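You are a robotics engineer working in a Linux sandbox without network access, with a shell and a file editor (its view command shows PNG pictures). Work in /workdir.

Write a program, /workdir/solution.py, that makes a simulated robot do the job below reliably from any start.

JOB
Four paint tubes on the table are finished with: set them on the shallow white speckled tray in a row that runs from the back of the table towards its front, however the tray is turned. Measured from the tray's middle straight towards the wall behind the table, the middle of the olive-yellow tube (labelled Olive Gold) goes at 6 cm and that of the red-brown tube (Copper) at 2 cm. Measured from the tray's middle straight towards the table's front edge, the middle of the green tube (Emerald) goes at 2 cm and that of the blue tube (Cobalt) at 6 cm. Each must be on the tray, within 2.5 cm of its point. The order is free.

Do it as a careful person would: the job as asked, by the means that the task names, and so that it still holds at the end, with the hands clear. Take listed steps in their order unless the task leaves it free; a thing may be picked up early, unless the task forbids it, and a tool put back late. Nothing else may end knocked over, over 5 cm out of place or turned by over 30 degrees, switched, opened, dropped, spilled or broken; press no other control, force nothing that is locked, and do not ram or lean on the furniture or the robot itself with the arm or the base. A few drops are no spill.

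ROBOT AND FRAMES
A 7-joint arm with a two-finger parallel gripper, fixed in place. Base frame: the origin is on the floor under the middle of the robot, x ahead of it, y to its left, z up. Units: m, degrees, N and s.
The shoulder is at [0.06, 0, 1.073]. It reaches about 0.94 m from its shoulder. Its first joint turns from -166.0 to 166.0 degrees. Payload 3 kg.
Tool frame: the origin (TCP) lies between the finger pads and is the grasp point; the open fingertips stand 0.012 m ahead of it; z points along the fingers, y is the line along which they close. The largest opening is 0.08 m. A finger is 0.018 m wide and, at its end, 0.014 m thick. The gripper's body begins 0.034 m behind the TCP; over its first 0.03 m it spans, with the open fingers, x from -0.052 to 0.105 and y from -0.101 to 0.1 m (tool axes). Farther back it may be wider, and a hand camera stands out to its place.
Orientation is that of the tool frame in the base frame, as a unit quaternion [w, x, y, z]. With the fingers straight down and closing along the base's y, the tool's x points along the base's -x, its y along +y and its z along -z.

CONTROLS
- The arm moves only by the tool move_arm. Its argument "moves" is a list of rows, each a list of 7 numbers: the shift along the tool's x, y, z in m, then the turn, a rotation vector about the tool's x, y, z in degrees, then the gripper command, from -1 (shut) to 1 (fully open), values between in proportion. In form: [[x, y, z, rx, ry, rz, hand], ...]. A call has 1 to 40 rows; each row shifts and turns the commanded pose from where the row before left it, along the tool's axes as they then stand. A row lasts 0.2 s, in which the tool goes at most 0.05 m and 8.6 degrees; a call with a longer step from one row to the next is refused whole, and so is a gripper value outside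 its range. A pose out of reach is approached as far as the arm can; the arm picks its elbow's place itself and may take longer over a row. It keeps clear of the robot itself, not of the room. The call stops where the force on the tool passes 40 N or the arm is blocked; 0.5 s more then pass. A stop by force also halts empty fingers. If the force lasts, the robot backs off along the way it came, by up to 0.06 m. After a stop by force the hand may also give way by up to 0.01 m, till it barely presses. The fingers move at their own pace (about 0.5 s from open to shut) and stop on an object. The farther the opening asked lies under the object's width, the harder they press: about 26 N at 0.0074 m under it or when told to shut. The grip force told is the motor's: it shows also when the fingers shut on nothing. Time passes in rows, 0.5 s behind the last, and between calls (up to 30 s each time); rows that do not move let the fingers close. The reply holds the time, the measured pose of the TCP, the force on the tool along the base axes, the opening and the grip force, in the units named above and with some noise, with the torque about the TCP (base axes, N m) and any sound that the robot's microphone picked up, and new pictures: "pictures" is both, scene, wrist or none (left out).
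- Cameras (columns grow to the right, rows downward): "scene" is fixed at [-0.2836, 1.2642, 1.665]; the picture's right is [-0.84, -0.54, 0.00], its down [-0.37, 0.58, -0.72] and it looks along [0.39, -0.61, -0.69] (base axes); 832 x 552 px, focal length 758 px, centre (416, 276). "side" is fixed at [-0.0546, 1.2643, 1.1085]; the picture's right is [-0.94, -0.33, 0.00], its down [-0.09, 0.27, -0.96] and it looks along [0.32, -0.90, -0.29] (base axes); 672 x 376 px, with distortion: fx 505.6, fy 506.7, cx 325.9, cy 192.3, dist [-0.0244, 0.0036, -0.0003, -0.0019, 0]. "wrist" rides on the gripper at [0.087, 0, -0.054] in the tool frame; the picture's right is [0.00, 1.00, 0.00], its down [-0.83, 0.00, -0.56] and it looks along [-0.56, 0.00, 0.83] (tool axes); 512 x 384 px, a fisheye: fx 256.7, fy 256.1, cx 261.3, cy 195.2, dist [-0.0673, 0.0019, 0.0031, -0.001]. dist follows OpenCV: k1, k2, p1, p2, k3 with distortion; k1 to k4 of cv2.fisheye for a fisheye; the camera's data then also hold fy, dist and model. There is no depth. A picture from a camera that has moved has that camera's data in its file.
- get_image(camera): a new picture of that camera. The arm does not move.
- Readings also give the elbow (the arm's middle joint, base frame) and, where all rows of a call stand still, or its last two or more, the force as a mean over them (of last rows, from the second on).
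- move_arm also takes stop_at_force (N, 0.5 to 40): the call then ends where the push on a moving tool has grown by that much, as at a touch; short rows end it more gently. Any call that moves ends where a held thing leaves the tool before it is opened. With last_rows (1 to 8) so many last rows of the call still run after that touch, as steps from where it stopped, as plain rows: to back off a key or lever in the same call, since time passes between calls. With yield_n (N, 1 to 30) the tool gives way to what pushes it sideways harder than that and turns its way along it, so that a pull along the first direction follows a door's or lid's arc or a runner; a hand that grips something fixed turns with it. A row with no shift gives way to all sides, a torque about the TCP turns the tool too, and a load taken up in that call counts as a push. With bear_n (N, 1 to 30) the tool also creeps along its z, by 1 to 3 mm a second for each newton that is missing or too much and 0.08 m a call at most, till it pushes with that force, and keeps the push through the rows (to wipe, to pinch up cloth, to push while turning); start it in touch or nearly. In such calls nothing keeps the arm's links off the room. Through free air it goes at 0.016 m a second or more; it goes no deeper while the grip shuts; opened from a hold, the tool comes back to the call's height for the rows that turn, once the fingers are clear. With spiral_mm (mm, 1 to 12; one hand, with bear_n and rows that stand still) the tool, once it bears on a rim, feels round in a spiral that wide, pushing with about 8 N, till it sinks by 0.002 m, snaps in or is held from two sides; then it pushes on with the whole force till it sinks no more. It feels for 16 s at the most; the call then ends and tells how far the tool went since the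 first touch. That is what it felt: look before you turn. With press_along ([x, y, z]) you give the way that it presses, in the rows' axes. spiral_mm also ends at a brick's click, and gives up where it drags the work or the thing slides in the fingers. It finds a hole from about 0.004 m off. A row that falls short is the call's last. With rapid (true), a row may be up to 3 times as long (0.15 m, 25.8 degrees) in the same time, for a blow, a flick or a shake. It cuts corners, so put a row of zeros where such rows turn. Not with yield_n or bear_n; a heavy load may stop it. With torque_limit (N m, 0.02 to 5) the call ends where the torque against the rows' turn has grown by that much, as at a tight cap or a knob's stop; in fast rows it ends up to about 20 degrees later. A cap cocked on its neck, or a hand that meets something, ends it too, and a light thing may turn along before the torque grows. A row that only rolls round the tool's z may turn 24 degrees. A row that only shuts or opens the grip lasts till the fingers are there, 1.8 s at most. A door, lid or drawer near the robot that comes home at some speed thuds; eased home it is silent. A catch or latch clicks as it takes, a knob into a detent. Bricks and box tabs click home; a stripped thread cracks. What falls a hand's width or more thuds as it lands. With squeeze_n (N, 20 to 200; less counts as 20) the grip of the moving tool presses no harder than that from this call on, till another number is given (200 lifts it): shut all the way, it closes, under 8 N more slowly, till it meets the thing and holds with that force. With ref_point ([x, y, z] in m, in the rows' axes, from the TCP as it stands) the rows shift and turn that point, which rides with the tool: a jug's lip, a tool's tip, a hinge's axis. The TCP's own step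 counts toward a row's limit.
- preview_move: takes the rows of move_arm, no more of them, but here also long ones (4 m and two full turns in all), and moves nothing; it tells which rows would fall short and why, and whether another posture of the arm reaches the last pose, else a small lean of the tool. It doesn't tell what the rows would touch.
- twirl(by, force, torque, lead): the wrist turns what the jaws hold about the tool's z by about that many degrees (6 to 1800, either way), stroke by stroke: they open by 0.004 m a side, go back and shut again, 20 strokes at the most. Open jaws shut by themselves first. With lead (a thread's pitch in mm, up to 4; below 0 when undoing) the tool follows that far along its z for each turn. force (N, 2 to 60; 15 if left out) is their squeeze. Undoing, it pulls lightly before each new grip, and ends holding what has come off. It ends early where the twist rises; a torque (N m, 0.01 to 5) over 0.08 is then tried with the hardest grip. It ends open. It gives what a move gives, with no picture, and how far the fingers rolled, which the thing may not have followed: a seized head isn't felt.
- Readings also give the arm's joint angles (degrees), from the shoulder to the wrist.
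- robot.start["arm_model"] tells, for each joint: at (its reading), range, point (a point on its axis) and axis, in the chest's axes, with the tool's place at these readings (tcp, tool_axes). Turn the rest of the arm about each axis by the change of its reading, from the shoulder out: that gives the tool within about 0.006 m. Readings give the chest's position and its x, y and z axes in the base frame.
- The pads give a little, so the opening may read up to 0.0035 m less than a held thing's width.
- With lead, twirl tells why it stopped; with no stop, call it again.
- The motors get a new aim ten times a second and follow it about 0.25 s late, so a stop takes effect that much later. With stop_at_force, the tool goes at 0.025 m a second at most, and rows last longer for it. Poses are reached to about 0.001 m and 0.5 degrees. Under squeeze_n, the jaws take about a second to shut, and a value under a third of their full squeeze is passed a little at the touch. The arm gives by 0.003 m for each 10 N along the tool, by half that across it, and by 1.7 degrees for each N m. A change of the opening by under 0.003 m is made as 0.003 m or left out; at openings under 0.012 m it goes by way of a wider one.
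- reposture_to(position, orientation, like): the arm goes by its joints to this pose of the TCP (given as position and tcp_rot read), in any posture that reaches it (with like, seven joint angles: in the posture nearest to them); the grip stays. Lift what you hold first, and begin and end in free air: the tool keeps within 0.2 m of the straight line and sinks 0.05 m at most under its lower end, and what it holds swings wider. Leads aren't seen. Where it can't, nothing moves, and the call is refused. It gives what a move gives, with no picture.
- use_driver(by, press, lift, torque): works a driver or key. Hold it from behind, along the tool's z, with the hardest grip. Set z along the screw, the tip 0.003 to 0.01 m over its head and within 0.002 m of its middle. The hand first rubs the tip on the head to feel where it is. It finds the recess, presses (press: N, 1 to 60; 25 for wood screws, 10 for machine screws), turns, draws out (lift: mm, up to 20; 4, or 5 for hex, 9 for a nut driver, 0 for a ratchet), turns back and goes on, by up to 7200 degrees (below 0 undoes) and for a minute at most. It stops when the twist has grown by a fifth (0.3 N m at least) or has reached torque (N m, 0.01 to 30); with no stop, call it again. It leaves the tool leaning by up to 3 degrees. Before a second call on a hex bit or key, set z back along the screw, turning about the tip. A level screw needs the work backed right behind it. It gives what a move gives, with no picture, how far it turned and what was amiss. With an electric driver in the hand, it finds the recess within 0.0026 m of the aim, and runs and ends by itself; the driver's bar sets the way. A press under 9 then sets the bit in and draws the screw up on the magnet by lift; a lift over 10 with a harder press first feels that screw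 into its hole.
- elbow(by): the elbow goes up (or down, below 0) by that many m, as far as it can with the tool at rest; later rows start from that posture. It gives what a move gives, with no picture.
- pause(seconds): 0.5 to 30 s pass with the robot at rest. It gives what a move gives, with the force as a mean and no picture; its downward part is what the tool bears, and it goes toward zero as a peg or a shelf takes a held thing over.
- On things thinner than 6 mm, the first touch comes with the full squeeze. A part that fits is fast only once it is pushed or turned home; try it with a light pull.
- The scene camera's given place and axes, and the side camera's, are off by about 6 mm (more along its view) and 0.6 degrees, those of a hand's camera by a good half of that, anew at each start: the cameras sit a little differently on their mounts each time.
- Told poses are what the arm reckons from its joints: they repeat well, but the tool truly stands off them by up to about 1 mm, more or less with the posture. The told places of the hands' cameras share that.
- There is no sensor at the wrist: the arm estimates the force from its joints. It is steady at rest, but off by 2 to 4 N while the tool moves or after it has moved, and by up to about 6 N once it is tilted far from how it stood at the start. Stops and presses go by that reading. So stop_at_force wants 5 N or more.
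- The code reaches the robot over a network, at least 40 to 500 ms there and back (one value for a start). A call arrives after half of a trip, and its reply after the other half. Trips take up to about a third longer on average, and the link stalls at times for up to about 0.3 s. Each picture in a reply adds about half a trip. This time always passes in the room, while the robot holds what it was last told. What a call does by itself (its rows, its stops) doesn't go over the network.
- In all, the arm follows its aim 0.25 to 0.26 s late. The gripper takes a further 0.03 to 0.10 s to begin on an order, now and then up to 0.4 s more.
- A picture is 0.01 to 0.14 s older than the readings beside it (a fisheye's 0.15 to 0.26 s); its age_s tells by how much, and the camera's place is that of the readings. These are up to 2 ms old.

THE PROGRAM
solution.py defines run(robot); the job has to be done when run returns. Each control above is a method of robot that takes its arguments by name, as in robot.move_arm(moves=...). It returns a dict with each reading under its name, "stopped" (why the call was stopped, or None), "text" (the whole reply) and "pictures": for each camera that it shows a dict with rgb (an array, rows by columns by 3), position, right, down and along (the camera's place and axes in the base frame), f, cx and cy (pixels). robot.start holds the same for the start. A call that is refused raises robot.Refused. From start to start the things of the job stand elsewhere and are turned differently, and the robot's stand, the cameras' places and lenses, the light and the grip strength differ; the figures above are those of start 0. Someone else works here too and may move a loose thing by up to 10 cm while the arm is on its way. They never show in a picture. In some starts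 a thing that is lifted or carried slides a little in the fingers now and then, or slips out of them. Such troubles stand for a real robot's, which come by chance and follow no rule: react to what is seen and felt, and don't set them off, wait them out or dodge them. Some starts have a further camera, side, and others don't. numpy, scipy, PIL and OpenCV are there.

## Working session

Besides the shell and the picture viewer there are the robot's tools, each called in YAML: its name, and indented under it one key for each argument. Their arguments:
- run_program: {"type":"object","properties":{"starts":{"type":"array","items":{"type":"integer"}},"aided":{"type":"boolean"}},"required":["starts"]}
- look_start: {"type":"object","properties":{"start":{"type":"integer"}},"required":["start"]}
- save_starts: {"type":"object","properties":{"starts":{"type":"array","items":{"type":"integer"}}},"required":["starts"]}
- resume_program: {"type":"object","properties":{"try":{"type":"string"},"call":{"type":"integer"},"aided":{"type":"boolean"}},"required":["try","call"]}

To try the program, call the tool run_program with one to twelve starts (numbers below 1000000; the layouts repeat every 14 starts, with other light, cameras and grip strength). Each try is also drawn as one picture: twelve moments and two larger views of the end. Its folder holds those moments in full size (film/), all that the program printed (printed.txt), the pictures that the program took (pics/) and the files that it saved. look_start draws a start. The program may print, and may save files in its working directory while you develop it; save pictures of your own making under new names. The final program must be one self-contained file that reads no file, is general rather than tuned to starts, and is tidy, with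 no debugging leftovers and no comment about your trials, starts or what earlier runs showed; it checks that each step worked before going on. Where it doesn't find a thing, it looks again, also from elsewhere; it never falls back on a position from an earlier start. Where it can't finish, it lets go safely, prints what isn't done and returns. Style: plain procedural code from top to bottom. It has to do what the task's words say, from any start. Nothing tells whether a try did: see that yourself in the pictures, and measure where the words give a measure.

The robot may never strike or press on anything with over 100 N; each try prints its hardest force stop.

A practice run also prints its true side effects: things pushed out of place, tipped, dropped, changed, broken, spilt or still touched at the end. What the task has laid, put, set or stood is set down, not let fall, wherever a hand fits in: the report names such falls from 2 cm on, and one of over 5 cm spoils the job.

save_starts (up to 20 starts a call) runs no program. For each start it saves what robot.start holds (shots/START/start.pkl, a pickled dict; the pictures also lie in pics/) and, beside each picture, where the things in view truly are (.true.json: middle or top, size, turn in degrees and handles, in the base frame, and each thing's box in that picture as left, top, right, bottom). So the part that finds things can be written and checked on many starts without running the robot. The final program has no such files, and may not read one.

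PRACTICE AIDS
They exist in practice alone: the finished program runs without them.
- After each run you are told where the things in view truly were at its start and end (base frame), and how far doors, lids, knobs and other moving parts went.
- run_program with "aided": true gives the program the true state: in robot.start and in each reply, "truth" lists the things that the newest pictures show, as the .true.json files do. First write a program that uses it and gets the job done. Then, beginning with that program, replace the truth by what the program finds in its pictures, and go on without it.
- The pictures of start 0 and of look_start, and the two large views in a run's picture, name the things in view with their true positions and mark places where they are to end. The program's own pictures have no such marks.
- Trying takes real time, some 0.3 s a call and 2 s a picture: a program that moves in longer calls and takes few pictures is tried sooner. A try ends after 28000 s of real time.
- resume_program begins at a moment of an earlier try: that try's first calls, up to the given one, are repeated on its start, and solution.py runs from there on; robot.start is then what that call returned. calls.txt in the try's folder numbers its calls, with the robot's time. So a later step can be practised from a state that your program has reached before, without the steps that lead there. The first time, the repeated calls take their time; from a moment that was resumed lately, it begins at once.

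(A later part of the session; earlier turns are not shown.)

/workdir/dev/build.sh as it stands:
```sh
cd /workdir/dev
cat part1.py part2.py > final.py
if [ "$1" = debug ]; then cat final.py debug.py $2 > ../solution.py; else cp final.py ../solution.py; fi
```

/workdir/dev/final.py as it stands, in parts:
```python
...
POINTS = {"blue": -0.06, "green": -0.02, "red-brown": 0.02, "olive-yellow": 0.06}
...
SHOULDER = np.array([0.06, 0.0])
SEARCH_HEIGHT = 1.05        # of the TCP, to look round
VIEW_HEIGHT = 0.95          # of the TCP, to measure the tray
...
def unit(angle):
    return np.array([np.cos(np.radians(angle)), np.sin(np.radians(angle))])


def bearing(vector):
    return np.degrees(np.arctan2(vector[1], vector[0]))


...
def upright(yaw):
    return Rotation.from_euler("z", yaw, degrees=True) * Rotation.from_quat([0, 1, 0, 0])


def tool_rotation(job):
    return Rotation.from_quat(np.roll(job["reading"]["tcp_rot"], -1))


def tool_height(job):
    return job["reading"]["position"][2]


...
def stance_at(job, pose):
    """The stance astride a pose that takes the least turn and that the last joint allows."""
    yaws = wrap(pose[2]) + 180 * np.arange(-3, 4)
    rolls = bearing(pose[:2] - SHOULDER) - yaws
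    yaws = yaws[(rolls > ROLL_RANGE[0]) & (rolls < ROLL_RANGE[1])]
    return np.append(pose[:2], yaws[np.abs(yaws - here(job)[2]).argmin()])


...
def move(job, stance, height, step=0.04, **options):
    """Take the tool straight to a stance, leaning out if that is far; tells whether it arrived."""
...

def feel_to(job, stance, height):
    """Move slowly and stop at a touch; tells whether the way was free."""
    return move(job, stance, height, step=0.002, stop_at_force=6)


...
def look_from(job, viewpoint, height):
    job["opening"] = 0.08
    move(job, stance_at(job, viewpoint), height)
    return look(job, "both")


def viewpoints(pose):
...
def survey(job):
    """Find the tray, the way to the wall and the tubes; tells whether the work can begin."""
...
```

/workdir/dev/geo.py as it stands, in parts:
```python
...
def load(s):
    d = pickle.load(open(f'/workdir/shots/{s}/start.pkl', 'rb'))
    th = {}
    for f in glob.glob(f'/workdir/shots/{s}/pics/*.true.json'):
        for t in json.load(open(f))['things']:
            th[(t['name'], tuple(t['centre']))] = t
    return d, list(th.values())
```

run_program:
  starts: [777780]
  aided: true

```text
start 777780: the program ran to its end; ended at 4 s after 4 calls; force stops 0; side effects: none; picture: runs/019_start777780/film.png
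truly, at the start (base frame, m): paint tube middle [0.011, 0.71, 0.767], turned 90.0 degrees; wipes tub lid middle [0.159, 0.679, 0.765], turned 0.0 degrees; paint tube middle [0.392, 0.703, 0.767], turned 93.0 degrees; paint tube middle [0.011, 0.61, 0.767], turned 90.0 degrees; paint tube middle [0.392, 0.606, 0.767], turned 94.0 degrees; tube cap middle [-0.027, 0.61, 0.772], turned 90.0 degrees
truly, at the end (base frame, m): paint tube middle [0.011, 0.71, 0.767], turned 90.0 degrees; wipes tub lid middle [0.159, 0.679, 0.765], turned 0.0 degrees; paint tube middle [0.392, 0.703, 0.767], turned 93.0 degrees; paint tube middle [0.011, 0.61, 0.767], turned 90.0 degrees; paint tube middle [0.392, 0.606, 0.767], turned 94.0 degrees; tube cap middle [-0.027, 0.61, 0.772], turned 90.0 degrees; tube cap middle [-0.027, 0.71, 0.772], turned 90.0 degrees; steel ruler middle [-0.19, 0.81, 0.761], turned 2.0 degrees; pencil middle [-0.17, 0.855, 0.763], turned -3.0 degrees; tube cap middle [0.354, 0.603, 0.772], turned 94.0 degrees
time: 0.0
position: [-0.2035, 0.3566, 1.0582]
tcp_rot: [0.0, 0.0, 1.0, 0.0]
contact_force: [0.0, 0.0, 0.0]
torque: [0.0, 0.0, 0.0]
gripper_width: 0.0799
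finger_force: 0.0
joint angles: [56.6, -39.8, 62.3, 136.7, 37.3, 69.2, 97.0]
elbow: [-0.0959, -0.1039, 1.34]
chest position: [0.0, -0.0, 1.073]
chest axes: [[1.0, 0.0, 0.0], [0.0, 1.0, 0.0], [0.0, 0.0, 1.0]]
False None 
 time: 3.3
position: [-0.0149, 0.5238, 1.002]
tcp_rot: [0.0, 0.0, 1.0, -0.001]
contact_force: [-1.3, -0.4, -0.7]
torque: [-0.01, -0.34, -0.04]
gripper_width: 0.0799
finger_force: 0.0
joint angles: [-5.1, -80.4, 76.5, 121.0, 74.7, 96.5, 51.9]
elbow: [-0.2397, 0.107, 1.145]
out of reach, approached as far as the arm can: row 7 (row 7: the arm would meet the robot's body; short by 0.01 m and 0.0 degrees)
joints allow a turn about the tool's z of: [60.0, 0.0]
chest position: [0.0, 0.0001, 1.073]
chest axes: [[1.0, -0.0001, 0.0], [0.0001, 1.0, 0.0], [0.0, 0.0, 1.0]]
False None 
 time: 4.1
position: [-0.0151, 0.5237, 1.002]
tcp_rot: [0.0, 0.0, 1.0, 0.0]
contact_force: [-1.4, -0.6, -0.7]
torque: [0.02, -0.36, -0.04]
gripper_width: 0.0799
finger_force: 0.1
joint angles: [-5.0, -80.4, 76.5, 121.0, 74.7, 96.5, 51.9]
elbow: [-0.2397, 0.107, 1.145]
out of reach, approached as far as the arm can: row 1 (row 1: the arm would meet the robot's body; short by 0.04 m and 0.0 degrees)
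joints allow a turn about the tool's z of: [60.0, 0.0]
chest position: [0.0, -0.0, 1.073]
chest axes: [[1.0, 0.0, 0.0], [0.0, 1.0, 0.0], [0.0, 0.0, 1.0]]
would fall short: row 1 (row 1: the arm would meet the robot's body; short by 0.239 m and 0.0 degrees; another posture of the arm reaches the last pose)
```

```bash
cd /workdir && cp dev/good_v2.py solution.py && python - <<'EOF'
import pickle, glob, numpy as np
for f in sorted(glob.glob('runs/00[89]_*/log.pkl')+glob.glob('runs/016_*/log.pkl')):
    L=pickle.load(open(f,'rb'))
    q=np.array([r['joint angles'] for k,r in L]); z=np.array([r['position'][2] for k,r in L])
    hi=z>0.94
    print(f.split('/')[1], 'start q2,q3', q[0,1:3], 'q3 at high looks', q[hi,2].round().astype(int).tolist()[1:], 'low max', np.abs(q[~hi,2]).max())
EOF
```

```text
008_start0 start q2,q3 [0.  0.3] q3 at high looks [5, 34, 4, 4, 4, 8, 9, 8] low max 10.4
009_start10 start q2,q3 [-2.  0.] q3 at high looks [5, 34, 4, 4, 4, 5, 7, 8, 8] low max 8.3
009_start11 start q2,q3 [-12.8   1.5] q3 at high looks [17, 31, 15, 14, 13, -3, 1, 2, 4, 3, 0] low max 22.7
009_start13 start q2,q3 [-22.    9.4] q3 at high looks [5, 30, 5, 5, 3, 7, 10, 10] low max 10.5
009_start14 start q2,q3 [-1.  0.] q3 at high looks [7, 37, 8, 8, 7, 10, 11, 10] low max 12.1
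009_start15 start q2,q3 [-17.8  43. ] q3 at high looks [36, 48, 36, 36, 33, 8, 13, 17, 16] low max 34.9
009_start16 start q2,q3 [-21.    0.3] q3 at high looks [22, 50, 21, 22, 19, 20, 18, 18, 18, 17, 17, 15] low max 22.0
009_start17 start q2,q3 [-6.7  0.1] q3 at high looks [8, 33, 9, 9, 7, 9, 12, 12, 14, 13, 13] low max 15.5
009_start18 start q2,q3 [-17.2  45.2] q3 at high looks [35, 64, 34, 34, 32, 14, 14, 11, 12, 12, 11] low max 34.3
009_start19 start q2,q3 [0.3 0.8] q3 at high looks [4, 33, 4, 4, 2, 3, 5, 6, 6] low max 6.7
009_start20 start q2,q3 [-13.7 -22.2] q3 at high looks [4, 23, 4, 4, 2, 4, 7, 4] low max 8.6
009_start6 start q2,q3 [-37.4  -1.2] q3 at high looks [32, 59, 32, 32, 31, 5, 8, 6, 4] low max 32.3
009_start7 start q2,q3 [-17.9   4.4] q3 at high looks [3, 34, 3, 3, 3, 6, 7, 8, 7] low max 8.6
016_start104 start q2,q3 [-26.1  -0.7] q3 at high looks [0, 18, 1, 1, -4, -3, -2, -2, 1, -1, 1] low max 4.2
016_start105 start q2,q3 [-18.9   0.8] q3 at high looks [17, 45, 14, 14, 15, 13, 12, 12, 10, 10, 10, 10] low max 14.1
```

```bash
cd /workdir && python - <<'EOF'
p='dev/part2.py'
s=open(p).read()
s=s.replace('''def feel_to(job, stance, height):''','''def elbow_is_up(job):
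    """Whether the upper arm stands in the arm's own plane, from where it unfolds freely."""
    tilt, twist = job["reading"]["joint angles"][1:3]
    return tilt > -15 and abs(twist) < 20


def raise_elbow(job, stance):
    """Swing the arm by its joints towards a stance, high over the table, and end with the elbow up."""
    robot, azimuth = job["robot"], float(bearing(stance[:2] - SHOULDER))
    try:
        job["reading"] = robot.reposture_to(
            position=np.append(SHOULDER + 0.55 * unit(azimuth), SEARCH_HEIGHT).tolist(),
            orientation=np.roll(upright(stance[2]).as_quat(), 1).tolist(),
            like=[azimuth, 0, 0, 120, 0, 60, azimuth - float(stance[2])])
    except robot.Refused:
        job["reading"] = robot.elbow(by=0.2)


def feel_to(job, stance, height):''')
s=s.replace('''    job["opening"] = 0.08
    move(job, stance_at(job, viewpoint), height)
''','''    job["opening"] = 0.08
    if tool_height(job) > VIEW_HEIGHT - 0.01 and not elbow_is_up(job):
        raise_elbow(job, stance_at(job, viewpoint))
    move(job, stance_at(job, viewpoint), height)
''')
open(p,'w').write(s)
EOF
cat > dev/probe.py <<'EOF'

_raise = raise_elbow
def raise_elbow(job, stance):
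    t, q = job["reading"]["time"], job["reading"]["joint angles"]
    _raise(job, stance)
    r = job["reading"]
    print("raise", q, "->", r["joint angles"], r["position"], "%.1f s" % (r["time"] - t), r["stopped"], r["text"].split("chest")[0].split("elbow:")[1][:300].replace("\n", " | "))
def run(robot):
    job = {"robot": robot, "reading": robot.start, "opening": 0.08, "camera shift": np.zeros(2),
           "tray": None, "doubted tray": None, "front": None, "tubes": {}, "placed": [], "attempts": dict.fromkeys(POINTS, 0)}
    print(survey(job), job["tray"], job["reading"]["joint angles"], job["reading"]["time"])
EOF
sh dev/build.sh; cat dev/final.py dev/probe.py > solution.py
```

```text
(no output)
```

run_program:
  starts: [777780,52,75,6]
  aided: true

```text
start 777780: the program ran to its end; ended at 126 s after 140 calls; force stops 0; side effects: none; picture: runs/020_start777780/film.png
truly, at the start (base frame, m): paint tube middle [0.011, 0.71, 0.767], turned 90.0 degrees; wipes tub lid middle [0.159, 0.679, 0.765], turned 0.0 degrees; paint tube middle [0.392, 0.703, 0.767], turned 93.0 degrees; paint tube middle [0.011, 0.61, 0.767], turned 90.0 degrees; paint tube middle [0.392, 0.606, 0.767], turned 94.0 degrees; tube cap middle [-0.027, 0.61, 0.772], turned 90.0 degrees
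truly, at the end (base frame, m): paint tube middle [0.011, 0.71, 0.767], turned 90.0 degrees; wipes tub lid middle [0.159, 0.679, 0.765], turned 0.0 degrees; paint tube middle [0.392, 0.703, 0.767], turned 93.0 degrees; paint tube middle [0.011, 0.61, 0.767], turned 90.0 degrees; paint tube middle [0.392, 0.606, 0.767], turned 94.0 degrees; tube cap middle [-0.027, 0.61, 0.772], turned 90.0 degrees; tube cap middle [-0.027, 0.71, 0.772], turned 90.0 degrees; steel ruler middle [-0.19, 0.81, 0.761], turned 2.0 degrees; pencil middle [-0.17, 0.855, 0.763], turned -3.0 degrees; tube cap middle [0.354, 0.603, 0.772], turned 94.0 degrees
out of reach, approached as far as the arm can: row 1 | 
raise [-0.2, -78.5, 75.5, 98.4, 76.2, 102.3, 50.4] -> [2.9, -60.7, 87.1, 99.6, 60.6, 87.9, 55.0] [-0.2315, 0.5469, 1.0502] 2.0 s None  [-0.2169, 0.0688, 1.2321] | out of reach, approached as far as the arm can: row 1 | 
raise [-6.7, -82.8, 74.8, 102.1, 79.6, 103.1, 46.6] -> [-6.7, -82.8, 74.8, 102.1, 79.6, 103.1, 46.6] [-0.1513, 0.5731, 1.0294] 1.7 s None  [-0.239, 0.115, 1.134] | out of reach, approached as far as the arm can: row 1 | 
raise [-6.7, -82.8, 74.8, 102.1, 79.6, 103.1, 46.6] -> [-6.7, -82.8, 74.8, 102.1, 79.6, 103.1, 46.6] [-0.1513, 0.5731, 1.0294] 1.7 s None  [-0.239, 0.115, 1.134] | out of reach, approached as far as the arm can: row 1 | 
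raise [-6.7, -82.8, 74.8, 102.1, 79.6, 103.1, 46.6] -> [-6.7, -82.8, 74.8, 102.1, 79.6, 103.1, 46.6] [-0.1513, 0.5731, 1.0294] 1.9 s None  [-0.239, 0.115, 1.134] | out of reach, approached as far as the arm can: row 1 | 
raise [17.7, -83.6, 71.9, 97.6, 80.8, 107.3, 49.8] -> [18.8, -34.5, 106.6, 101.8, 35.1, 71.3, 67.7] [-0.4007, 0.4154, 1.0509] 2.7 s None  [-0.153, 0.0108, 1.3199] | 
raise [-6.5, -83.7, 77.6, 111.0, 79.6, 99.4, 40.4] -> [-6.5, -83.7, 77.6, 111.0, 79.6, 99.4, 40.4] [-0.0868, 0.5605, 0.9938] 1.8 s None  [-0.2411, 0.116, 1.1251] | out of reach, approached as far as the arm can: row 1 | 
raise [-6.5, -83.7, 77.6, 111.0, 79.6, 99.4, 40.4] -> [-6.5, -83.7, 77.6, 111.0, 79.6, 99.4, 40.4] [-0.0867, 0.5605, 0.9938] 1.7 s None  [-0.2411, 0.116, 1.1251] | out of reach, approached as far as the arm can: row 1 | 
raise [-6.5, -83.7, 77.6, 111.0, 79.6, 99.4, 40.4] -> [-6.5, -83.7, 77.6, 111.0, 79.6, 99.4, 40.4] [-0.0867, 0.5605, 0.9938] 1.8 s None  [-0.2411, 0.116, 1.1251] | out of reach, approached as far as the arm can: row 1 | 
raise [39.1, -81.5, 73.6, 98.4, 78.7, 104.6, 49.8] -> [35.3, -28.1, 113.7, 103.1, 27.6, 67.4, 72.2] [-0.5145, 0.2307, 1.049] 2.8 s None  [-0.129, -0.0411, 1.3361] | 
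raise [-5.7, -82.9, 79.1, 118.0, 78.8, 96.3, 34.9] -> [-5.7, -82.9, 79.1, 118.0, 78.8, 96.3, 34.9] [-0.0412, 0.5416, 0.9778] 1.8 s None  [-0.2421, 0.1111, 1.127] | out of reach, approached as far as the arm can: row 1 | 
raise [-5.7, -82.9, 79.1, 118.0, 78.8, 96.3, 34.9] -> [-5.7, -82.9, 79.1, 118.0, 78.8, 96.3, 34.9] [-0.0412, 0.5416, 0.9778] 1.8 s None  [-0.2421, 0.1111, 1.127] | out of reach, approached as far as the arm can: row 1 | 
The tray is not to be seen.
False [ 0.15911039  0.67409785 89.41068321] [-5.7, -82.9, 79.1, 118.0, 78.8, 96.3, 34.9] 125.6

start 52: the program ran to its end; ended at 119 s after 140 calls; force stops 0; side effects: none; picture: runs/020_start52/film.png
truly, at the start (base frame, m): paint tube middle [0.011, 0.71, 0.767], turned 90.0 degrees; wipes tub lid middle [0.159, 0.679, 0.765], turned 0.0 degrees; paint tube middle [0.392, 0.703, 0.767], turned 93.0 degrees; paint tube middle [0.011, 0.61, 0.767], turned 90.0 degrees; paint tube middle [0.392, 0.606, 0.767], turned 94.0 degrees; tube cap middle [-0.027, 0.61, 0.772], turned 90.0 degrees; tube cap middle [-0.027, 0.71, 0.772], turned 90.0 degrees
truly, at the end (base frame, m): paint tube middle [0.011, 0.71, 0.767], turned 90.0 degrees; wipes tub lid middle [0.159, 0.679, 0.765], turned 0.0 degrees; paint tube middle [0.392, 0.703, 0.767], turned 93.0 degrees; paint tube middle [0.011, 0.61, 0.767], turned 90.0 degrees; paint tube middle [0.392, 0.606, 0.767], turned 94.0 degrees; tube cap middle [-0.027, 0.61, 0.772], turned 90.0 degrees; tube cap middle [-0.027, 0.71, 0.772], turned 90.0 degrees; steel ruler middle [-0.19, 0.81, 0.761], turned 2.0 degrees; pencil middle [-0.17, 0.855, 0.763], turned -3.0 degrees
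 | out of reach, approached as far as the arm can: row 1 | 
raise [-0.7, -79.7, 74.8, 97.9, 77.3, 103.5, 50.3] -> [2.8, -59.3, 88.2, 99.4, 59.3, 86.8, 55.8] [-0.2331, 0.5475, 1.0493] 2.0 s None  [-0.2141, 0.0689, 1.2372] | out of reach, approached as far as the arm can: row 1 | 
raise [-6.3, -80.9, 76.1, 101.4, 78.0, 101.6, 47.6] -> [-6.3, -80.9, 76.1, 101.4, 78.0, 101.6, 47.6] [-0.1556, 0.574, 1.0296] 1.6 s None  [-0.238, 0.1132, 1.1421] | out of reach, approached as far as the arm can: row 1 | 
raise [-6.3, -80.9, 76.1, 101.4, 78.0, 101.6, 47.6] -> [-6.3, -80.9, 76.1, 101.4, 78.0, 101.6, 47.6] [-0.1557, 0.5739, 1.0296] 1.6 s None  [-0.238, 0.1132, 1.1421] | out of reach, approached as far as the arm can: row 1 | 
raise [-6.3, -80.9, 76.1, 101.4, 78.0, 101.6, 47.6] -> [-6.3, -80.9, 76.1, 101.4, 78.0, 101.6, 47.6] [-0.1556, 0.5739, 1.0296] 1.6 s None  [-0.238, 0.1132, 1.1421] | out of reach, approached as far as the arm can: row 1 | 
raise [18.5, -82.2, 73.0, 97.9, 79.6, 105.8, 50.0] -> [17.0, -31.0, 110.3, 102.4, 31.3, 69.2, 70.2] [-0.4014, 0.4141, 1.0501] 2.5 s None  [-0.142, 0.0191, 1.3292] | 
raise [-6.2, -82.6, 78.3, 110.1, 78.9, 98.3, 41.1] -> [-6.2, -82.6, 78.3, 110.1, 78.9, 98.3, 41.1] [-0.0942, 0.5638, 0.9944] 1.6 s None  [-0.2409, 0.1141, 1.13] | out of reach, approached as far as the arm can: row 1 | 
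raise [-6.2, -82.6, 78.3, 110.1, 78.9, 98.3, 41.1] -> [-6.2, -82.6, 78.3, 110.1, 78.9, 98.3, 41.1] [-0.0942, 0.5638, 0.9945] 1.6 s None  [-0.2409, 0.1141, 1.13] | out of reach, approached as far as the arm can: row 1 | 
raise [-6.2, -82.6, 78.3, 110.1, 78.9, 98.3, 41.1] -> [-6.2, -82.6, 78.3, 110.1, 78.9, 98.3, 41.1] [-0.0942, 0.5638, 0.9944] 1.6 s None  [-0.2409, 0.1141, 1.13] | out of reach, approached as far as the arm can: row 1 | 
raise [39.4, -80.4, 74.3, 98.4, 77.8, 103.8, 49.8] -> [32.7, -25.4, 117.6, 103.3, 24.4, 66.3, 74.1] [-0.5156, 0.2298, 1.05] 2.7 s None  [-0.1232, -0.03, 1.342] | 
raise [-5.4, -81.6, 79.7, 116.9, 77.7, 95.2, 36.1] -> [-5.4, -81.6, 79.7, 116.9, 77.7, 95.2, 36.1] [-0.0488, 0.5446, 0.9791] 1.5 s None  [-0.241, 0.1098, 1.134] | out of reach, approached as far as the arm can: row 1 | 
raise [-5.4, -81.6, 79.7, 116.9, 77.7, 95.2, 36.1] -> [-5.4, -81.6, 79.7, 116.9, 77.7, 95.2, 36.1] [-0.0488, 0.5446, 0.9791] 1.6 s None  [-0.241, 0.1098, 1.134] | out of reach, approached as far as the arm can: row 1 | 
The tray is not to be seen.
False [ 0.14701372  0.67765674 89.72287653] [-5.4, -81.6, 79.7, 116.9, 77.7, 95.2, 36.1] 119.3

start 75: the program ran to its end; ended at 120 s after 140 calls; force stops 0; side effects: none; picture: runs/020_start75/film.png
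truly, at the start (base frame, m): paint tube middle [0.011, 0.71, 0.767], turned 90.0 degrees; wipes tub lid middle [0.143, 0.712, 0.766], turned 0.0 degrees; paint tube middle [0.392, 0.703, 0.767], turned 93.0 degrees; paint tube middle [0.011, 0.61, 0.767], turned 90.0 degrees; paint tube middle [0.392, 0.606, 0.767], turned 94.0 degrees; tube cap middle [-0.027, 0.61, 0.772], turned 90.0 degrees
truly, at the end (base frame, m): paint tube middle [0.011, 0.71, 0.767], turned 90.0 degrees; wipes tub lid middle [0.143, 0.712, 0.766], turned 0.0 degrees; paint tube middle [0.392, 0.703, 0.767], turned 93.0 degrees; paint tube middle [0.011, 0.61, 0.767], turned 90.0 degrees; paint tube middle [0.392, 0.606, 0.767], turned 94.0 degrees; tube cap middle [-0.027, 0.61, 0.772], turned 90.0 degrees; tube cap middle [-0.027, 0.71, 0.772], turned 90.0 degrees; steel ruler middle [-0.19, 0.81, 0.761], turned 2.0 degrees; pencil middle [-0.17, 0.855, 0.763], turned -3.0 degrees; eraser middle [-0.32, 0.865, 0.766], turned 25.0 degrees
 can: row 1 | 
raise [-0.1, -79.5, 74.8, 98.4, 76.9, 103.1, 50.2] -> [3.4, -59.3, 87.9, 99.8, 59.2, 86.7, 55.5] [-0.234, 0.545, 1.0503] 2.0 s None  [-0.2141, 0.0661, 1.2369] | out of reach, approached as far as the arm can: row 1 | 
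raise [-5.0, -77.3, 78.1, 99.8, 75.4, 99.5, 48.5] -> [-5.0, -77.3, 78.1, 99.8, 75.4, 99.5, 48.5] [-0.1744, 0.5728, 1.034] 1.6 s None  [-0.2361, 0.107, 1.1591] | out of reach, approached as far as the arm can: row 1 | 
raise [-5.0, -77.3, 78.1, 99.8, 75.4, 99.5, 48.5] -> [-5.0, -77.3, 78.1, 99.8, 75.4, 99.5, 48.5] [-0.1744, 0.5728, 1.034] 1.6 s None  [-0.2361, 0.107, 1.1591] | out of reach, approached as far as the arm can: row 1 | 
raise [-5.0, -77.3, 78.1, 99.8, 75.4, 99.5, 48.5] -> [-5.0, -77.3, 78.1, 99.8, 75.4, 99.5, 48.5] [-0.1744, 0.5728, 1.034] 1.6 s None  [-0.2361, 0.107, 1.1591] | out of reach, approached as far as the arm can: row 1 | 
raise [20.0, -79.2, 75.3, 98.3, 76.6, 102.4, 50.9] -> [17.2, -31.1, 110.5, 102.4, 30.8, 68.9, 70.5] [-0.404, 0.4124, 1.0491] 2.5 s None  [-0.142, 0.0178, 1.3291] | out of reach, approached as far as the arm can: row 1 | 
raise [-6.2, -82.6, 78.4, 106.6, 79.5, 98.6, 42.3] -> [-6.2, -82.6, 78.5, 106.6, 79.5, 98.6, 42.3] [-0.1227, 0.5715, 0.9971] 1.6 s None  [-0.2411, 0.114, 1.1299] | out of reach, approached as far as the arm can: row 1 | 
raise [-6.2, -82.6, 78.5, 106.6, 79.5, 98.6, 42.3] -> [-6.2, -82.6, 78.5, 106.6, 79.5, 98.6, 42.3] [-0.1227, 0.5715, 0.9971] 1.7 s None  [-0.2411, 0.114, 1.1299] | out of reach, approached as far as the arm can: row 1 | 
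raise [-6.2, -82.6, 78.5, 106.6, 79.5, 98.6, 42.3] -> [-6.2, -82.6, 78.5, 106.6, 79.5, 98.6, 42.3] [-0.1227, 0.5715, 0.9971] 1.7 s None  [-0.2411, 0.114, 1.1299] | out of reach, approached as far as the arm can: row 1 | 
raise [39.6, -80.6, 74.1, 98.3, 78.0, 104.0, 50.1] -> [32.4, -25.2, 118.2, 103.1, 23.9, 66.3, 74.6] [-0.5167, 0.2278, 1.0503] 2.9 s None  [-0.122, -0.0299, 1.342] | 
raise [-5.4, -81.8, 80.0, 113.1, 78.5, 96.2, 37.4] -> [-5.4, -81.8, 80.0, 113.1, 78.5, 96.2, 37.4] [-0.0801, 0.5555, 0.9803] 1.6 s None  [-0.2421, 0.11, 1.1321] | out of reach, approached as far as the arm can: row 1 | 
raise [-5.4, -81.8, 80.0, 113.1, 78.5, 96.2, 37.4] -> [-5.4, -81.8, 80.0, 113.1, 78.5, 96.2, 37.4] [-0.0801, 0.5555, 0.9803] 1.7 s None  [-0.2421, 0.11, 1.1321] | out of reach, approached as far as the arm can: row 1 | 
The tray is not to be seen.
False [ 0.13815707  0.71689599 90.30248592] [-5.4, -81.8, 80.0, 113.1, 78.5, 96.2, 37.4] 120.4

start 6: the program ran to its end; ended at 18 s after 7 calls; force stops 0; side effects: none; picture: runs/020_start6/film.png
truly, at the start (base frame, m): paint tube middle [0.475, 0.53, 0.767], turned 45.0 degrees; wipes tub lid middle [0.554, 0.27, 0.765], turned -45.0 degrees; paint tube middle [0.739, 0.255, 0.767], turned 48.0 degrees; paint tube middle [0.404, 0.459, 0.767], turned 45.0 degrees; paint tube middle [0.671, 0.186, 0.767], turned 49.0 degrees
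truly, at the end (base frame, m): paint tube middle [0.475, 0.53, 0.767], turned 45.0 degrees; wipes tub lid middle [0.554, 0.27, 0.765], turned -45.0 degrees; paint tube middle [0.739, 0.255, 0.767], turned 48.0 degrees; paint tube middle [0.404, 0.459, 0.767], turned 45.0 degrees; paint tube middle [0.671, 0.186, 0.767], turned 49.0 degrees; tube cap middle [0.641, 0.211, 0.772], turned 49.0 degrees; tube cap middle [0.71, 0.281, 0.772], turned 48.0 degrees; tube cap middle [0.377, 0.486, 0.772], turned 45.0 degrees; tube cap middle [0.447, 0.557, 0.772], turned 45.0 degrees
raise [-16.1, -37.4, -1.2, 159.7, -0.9, 57.7, -16.6] -> [24.5, 1.7, 4.8, 119.8, -0.4, 58.6, 74.9] [0.54, 0.2692, 1.0498] 3.4 s None  [0.14, 0.044, 1.3859] | 
True [ 0.55119201  0.27340534 44.57047544] [28.2, 11.6, 0.9, 122.7, -0.4, 45.3, 75.1] 17.9
```

```bash
cd /workdir && head -8 runs/020_start52/calls.txt; head -3 runs/020_start52/printed.txt | cut -c1-300; python - <<'EOF'
import cv2, numpy as np
ims=[cv2.imread(p) for p in ('shots/52/pics/000_side.png','shots/75/pics/000_side.png','shots/3/pics/000_side.png','runs/019_start777780/pics/000_side.png')]
ims=[cv2.resize(i,(672,376)) for i in ims]
cv2.imwrite('dev/a.png',np.vstack([np.hstack(ims[:2]),np.hstack(ims[2:])]))
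EOF
ls runs/019_start777780/pics
```

```text
1 1.5 s elbow
2 4.7 s move_arm
3 5.5 s move_arm
4 7.1 s elbow
5 7.8 s move_arm
6 8.6 s move_arm
7 10.4 s elbow
8 11.1 s move_arm
raise [46.9, -41.8, 75.5, 141.9, 47.6, 61.1, 89.9] -> [48.1, -39.2, 74.9, 142.2, 45.3, 59.3, 91.5] [-0.1928, 0.3627, 0.9782] 1.5 s None  [-0.122, -0.0828, 1.331] | out of reach, approached as far as the arm can: row 1 | 
raise [-4.9, -81.8, 80.7, 122.3, 78.2, 93.4, 51.8] -> [-4.9, -81.8, 80.7, 122.3, 78.2, 93.4, 51.8] [-0.0158, 0.5271, 0.9637] 1.6 s None  [-0.243, 0.1069, 1.131] | out of reach, approached as far as the arm can: row 1 | 
raise [-4.9, -81.8, 80.7, 122.3, 78.2, 93.4, 51.8] -> [-4.9, -81.8, 80.7, 122.3, 78.2, 93.4, 51.8] [-0.0158, 0.5271, 0.9637] 1.8 s None  [-0.243, 0.1069, 1.131] | out of reach, approached as far as the arm can: row 1 | 
000_scene.json
000_scene.png
000_side.json
000_side.png
000_wrist.json
000_wrist.png
004_side.json
004_side.png
```

View /workdir/dev/a.png

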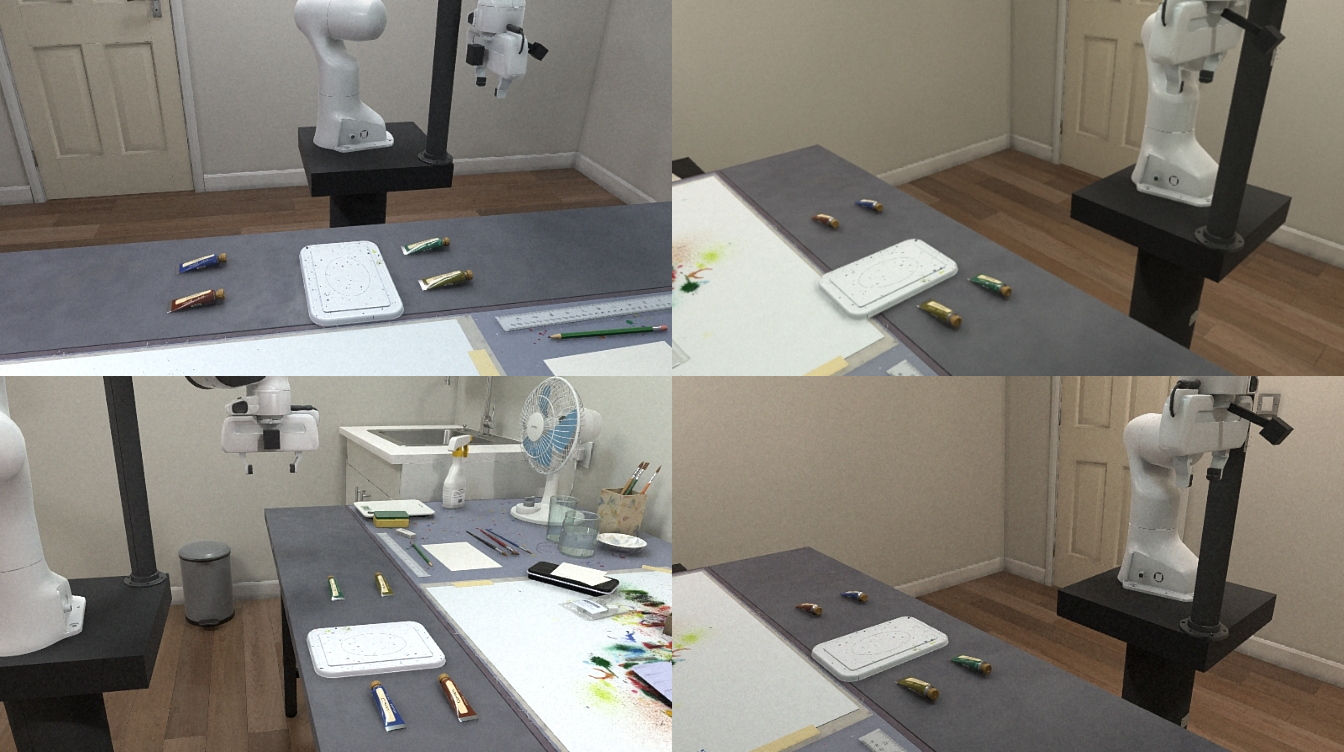

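```bash
cd /workdir && python - <<'EOF'
import sys, pickle, numpy as np, cv2
res=[]
for s in range(80):
    d=pickle.load(open(f'shots/{s}/start.pkl','rb'))
    for cam in ('scene','side'):
        p=d['pictures'][cam]
        top=None
        for z in np.arange(0.75,2.0,0.01):
            r=np.array([-0.13,0.13,z])-p['position']
            x,y,w=r@p['right'],r@p['down'],r@p['along']
            u,v=p['cx']+p['f']*x/w,p['cy']+p['f']*y/w
            if 20<u<p['rgb'].shape[1]-20 and 0<v<p['rgb'].shape[0]: top=z
        if top: res.append((round(top,2),s,cam))
res.sort(reverse=True); print(res[:8])
ims=[cv2.resize(cv2.imread(f'shots/{s}/pics/000_{c}.png'),(672,400)) for _,s,c in res[:4]]
cv2.imwrite('dev/a.png',np.vstack([np.hstack(ims[:2]),np.hstack(ims[2:])]))
EOF
```

```text
[(np.float64(1.32), 44, 'side'), (np.float64(1.25), 8, 'side'), (np.float64(1.23), 51, 'side'), (np.float64(1.21), 0, 'scene'), (np.float64(1.2), 13, 'side'), (np.float64(1.19), 71, 'side'), (np.float64(1.19), 64, 'side'), (np.float64(1.19), 55, 'side')]
```

View /workdir/dev/a.png

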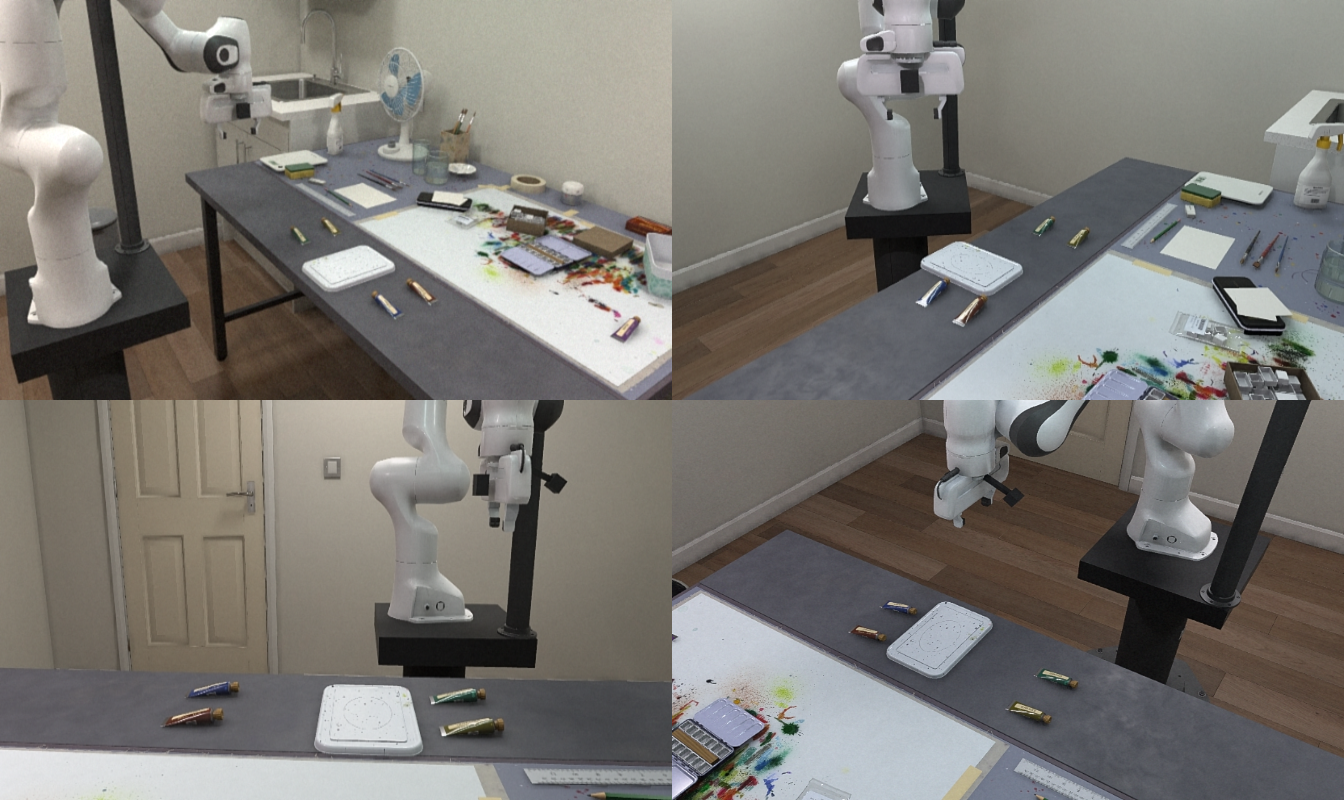

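```bash
cd /workdir && python - <<'EOF'
import sys, pickle, numpy as np, cv2
def ray(s,cam,u,v):
    p=pickle.load(open(f'shots/{s}/start.pkl','rb'))['pictures'][cam]
    h,w=p['rgb'].shape[:2]; u*=w/672; v*=h/400
    d=np.array(p['along'])+np.array(p['right'])*(u-p['cx'])/p['f']+np.array(p['down'])*(v-p['cy'])/p.get('fy',p['f'])
    return np.array(p['position']), d/np.linalg.norm(d)
R=[ray(44,'side',132,246),ray(8,'side',951-672,172),ray(51,'side',517,632-400),ray(0,'scene',1220-672,598-400)]
A=sum(np.eye(3)-np.outer(d,d) for o,d in R); b=sum((np.eye(3)-np.outer(d,d))@o for o,d in R)
foot=np.linalg.solve(A,b); print('foot',foot,[np.linalg.norm(np.cross(foot-o,d)).round(3) for o,d in R])
for o,d in (ray(44,'side',101,2),ray(0,'scene',1290-672,2)):
    t=((foot[:2]-o[:2])@d[:2])/(d[:2]@d[:2]); print(o+t*d)
for s in (52,75,3,44,73,79,56,30,18):
    d=pickle.load(open(f'shots/{s}/start.pkl','rb')); P=np.array(d['arm_model']['point'])+[0,0,1.073]
    print(s,d['joint angles'],'elbow',P[3].round(2),'wrist',P[4].round(2))
EOF
```

```text
foot [-0.15801462  0.16968082  0.74063993] [np.float64(0.005), np.float64(0.016), np.float64(0.012), np.float64(0.02)]
[-0.15560358  0.18315649  1.31615123]
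[-0.14047579  0.1719791   1.22459827]
52 [46.9, -41.8, 75.5, 141.9, 47.6, 61.1, 89.9] elbow [-0.13 -0.09  1.32] wrist [-0.19  0.27  1.19]
75 [55.6, -44.4, 55.5, 139.4, 37.0, 73.5, 89.5] elbow [-0.1  -0.12  1.33] wrist [-0.15  0.27  1.29]
3 [117.8, 0.3, -1.2, 132.8, 0.0, 46.9, 116.5] elbow [0.02 0.08 1.39] wrist [-0.13  0.38  1.19]
44 [117.7, 2.0, -4.1, 127.1, 0.2, 50.7, 113.3] elbow [0.02 0.09 1.39] wrist [-0.12  0.41  1.21]
73 [126.6, 7.6, -12.8, 122.9, 2.2, 49.7, 112.5] elbow [0.   0.11 1.38] wrist [-0.13  0.43  1.19]
79 [127.3, 8.5, -11.4, 120.2, 2.1, 51.4, 114.6] elbow [-0.    0.11  1.37] wrist [-0.15  0.43  1.2 ]
56 [76.0, -3.2, 41.4, 122.7, 2.4, 59.7, 116.1] elbow [0.02 0.06 1.39] wrist [-0.15  0.39  1.27]
30 [35.6, -18.0, 59.1, 130.4, 17.7, 60.3, 84.4] elbow [-0.03  0.02  1.39] wrist [-0.02  0.4   1.26]
18 [58.2, -17.2, 45.2, 147.4, 16.9, 46.2, 90.2] elbow [-0.01 -0.    1.39] wrist [-0.04  0.33  1.18]
```

```bash
cd /workdir && cat > dev/probe.py <<'EOF'

def run(robot):
    job = {"robot": robot, "reading": robot.start, "opening": 0.08, "camera shift": np.zeros(2)}
    def pv(*pts):
        rot = tool_rotation(job); p = np.array(job["reading"]["position"]); rows = []
        for q in pts:
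            rows.append([*map(float, rot.inv().apply(np.array(q) - p)), 0, 0, 0, 1]); p = np.array(q)
        print(pts, robot.preview_move(moves=rows)["text"][:150].replace("would fall short", "SHORT").replace("the arm would meet the robot's", ""))
    x, y, z = robot.start["position"]
    try:
        robot.reposture_to(position=[0.14, 0.54, 1.05], orientation=[0, 0, 1, 0], like=[80, 0, 0, 120, 0, 60, 80]); print("went")
    except robot.Refused as e: print(e)
    for h in (1.2, 1.3, 1.4, 1.45, 1.5):
        pv((x, y, h), (0.14, 0.4, h), (0.14, 0.54, 1.05))
    try:
        r = robot.reposture_to(position=[0.14, 0.54, 1.05], orientation=[0, 0, 1, 0]); print("went", r["joint angles"])
    except robot.Refused as e: print(e)
EOF
cat dev/final.py dev/probe.py > solution.py
```

```text
(no output)
```

run_program:
  starts: [52]
  aided: true

```text
start 52: the program ran to its end; ended at 0 s after 7 calls; force stops 0; side effects: none; picture: runs/021_start52/film.png
truly, at the start (base frame, m): paint tube middle [0.011, 0.71, 0.767], turned 90.0 degrees; wipes tub lid middle [0.159, 0.679, 0.765], turned 0.0 degrees; paint tube middle [0.392, 0.703, 0.767], turned 93.0 degrees; paint tube middle [0.011, 0.61, 0.767], turned 90.0 degrees; paint tube middle [0.392, 0.606, 0.767], turned 94.0 degrees; tube cap middle [-0.027, 0.61, 0.772], turned 90.0 degrees; tube cap middle [-0.027, 0.71, 0.772], turned 90.0 degrees
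truly, at the end (base frame, m): paint tube middle [0.011, 0.71, 0.767], turned 90.0 degrees; wipes tub lid middle [0.159, 0.679, 0.765], turned 0.0 degrees; paint tube middle [0.392, 0.703, 0.767], turned 93.0 degrees; paint tube middle [0.011, 0.61, 0.767], turned 90.0 degrees; paint tube middle [0.392, 0.606, 0.767], turned 94.0 degrees; tube cap middle [-0.027, 0.61, 0.772], turned 90.0 degrees; tube cap middle [-0.027, 0.71, 0.772], turned 90.0 degrees
it found no way there; nothing moved
((-0.1929, 0.3627, 1.2), (0.14, 0.4, 1.2), (0.14, 0.54, 1.05)) SHORT: row 2, 3 (row 2:  body; short by 0.227 m and 0.0 degrees; another posture of the arm reaches the last 
((-0.1929, 0.3627, 1.3), (0.14, 0.4, 1.3), (0.14, 0.54, 1.05)) SHORT: row 1, 2, 3 (row 1:  body; short by 0.072 m and 0.0 degrees; another posture of the arm reaches the la
((-0.1929, 0.3627, 1.4), (0.14, 0.4, 1.4), (0.14, 0.54, 1.05)) SHORT: row 1, 2, 3 (row 1:  body; short by 0.171 m and 0.0 degrees; another posture of the arm reaches the la
((-0.1929, 0.3627, 1.45), (0.14, 0.4, 1.45), (0.14, 0.54, 1.05)) SHORT: row 1, 2, 3 (row 1:  body; short by 0.221 m and 0.0 degrees; another posture of the arm reaches the la
((-0.1929, 0.3627, 1.5), (0.14, 0.4, 1.5), (0.14, 0.54, 1.05)) SHORT: row 1, 2, 3 (row 1:  body; short by 0.271 m and 0.0 degrees; another posture of the arm reaches the la
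it found no way there; nothing moved
```

```bash
cd /workdir && cat > dev/probe.py <<'EOF'

def run(robot):
    for pos, tgt in (((0.30, 0.50, 1.45), (-0.155, 0.175, 1.55)), ((-0.2, 0.62, 1.45), (-0.155, 0.175, 1.55)), ((0.35, 0.15, 1.5), (-0.155, 0.175, 1.55))):
        a = np.subtract(tgt, pos); a /= np.linalg.norm(a)
        done = False
        for pitch in (0, -15, -30):
          for sign in (1, -1):
            r = np.cross(a, [0, 0, 1]) * sign; r /= np.linalg.norm(r)
            aa = Rotation.from_rotvec(np.radians(pitch) * r * sign).apply(a)
            d = np.cross(aa, r)
            R = np.column_stack([r, d, aa]) @ np.linalg.inv(np.column_stack([[0, 1, 0], [-0.829, 0, -0.559], [-0.559, 0, 0.829]]))
            try:
                if not done:
                    q = robot.reposture_to(position=list(pos), orientation=np.roll(Rotation.from_matrix(R).as_quat(), 1).tolist())
                    print(pos, pitch, sign, q["joint angles"]); robot.get_image(camera="wrist"); done = True
            except robot.Refused as e: print(e)
EOF
cat dev/final.py dev/probe.py > solution.py
```

```text
(no output)
```

run_program:
  starts: [0]
  aided: true

```text
start 0: the program ran to its end; ended at 9 s after 14 calls; force stops 0; side effects: none; picture: runs/022_start0/film.png
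truly, at the start (base frame, m): paint tube middle [0.011, 0.71, 0.767], turned 90.0 degrees; wipes tub lid middle [0.261, 0.633, 0.765], turned 0.0 degrees; paint tube middle [0.392, 0.703, 0.767], turned 93.0 degrees; paint tube middle [0.011, 0.61, 0.767], turned 90.0 degrees; paint tube middle [0.392, 0.606, 0.767], turned 94.0 degrees; tube cap middle [0.354, 0.603, 0.772], turned 94.0 degrees; tube cap middle [0.354, 0.701, 0.772], turned 93.0 degrees; tube cap middle [-0.027, 0.61, 0.772], turned 90.0 degrees
truly, at the end (base frame, m): paint tube middle [0.011, 0.71, 0.767], turned 90.0 degrees; wipes tub lid middle [0.261, 0.633, 0.765], turned 0.0 degrees; paint tube middle [0.392, 0.703, 0.767], turned 93.0 degrees; paint tube middle [0.011, 0.61, 0.767], turned 90.0 degrees; paint tube middle [0.392, 0.606, 0.767], turned 94.0 degrees
it found no way there; nothing moved
it found no way there; nothing moved
it found no way there; nothing moved
it found no way there; nothing moved
it found no way there; nothing moved
it found no way there; nothing moved
it found no way there; nothing moved
it found no way there; nothing moved
it found no way there; nothing moved
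it found no way there; nothing moved
it found no way there; nothing moved
it found no way there; nothing moved
(0.35, 0.15, 1.5) 0 1 [89.6, -28.1, -66.4, 118.9, 108.0, 139.9, 117.1]
```

```bash
cd /workdir && ls runs/022_start0/pics; f=$(ls runs/022_start0/pics/*_wrist.png | tail -1); cat ${f%.png}.json; python -c "
import cv2; cv2.imwrite('dev/a.png', cv2.resize(cv2.imread('$f'),None,fx=2,fy=2))"
```

```text
000_scene.json
000_scene.png
000_side.json
000_side.png
000_wrist.json
000_wrist.png
015_wrist.json
015_wrist.png
{"position": [0.4471, 0.1441, 1.5333], "right": [0.0498, 0.9988, -0.0023], "down": [-0.0932, 0.0023, -0.9957], "along": [-0.9944, 0.0497, 0.0932], "f": 256.7, "cx": 261.3, "cy": 195.2, "fy": 256.1, "dist": [-0.0673, 0.0019, 0.0031, -0.001], "model": "fisheye", "age_s": 0.178}
```

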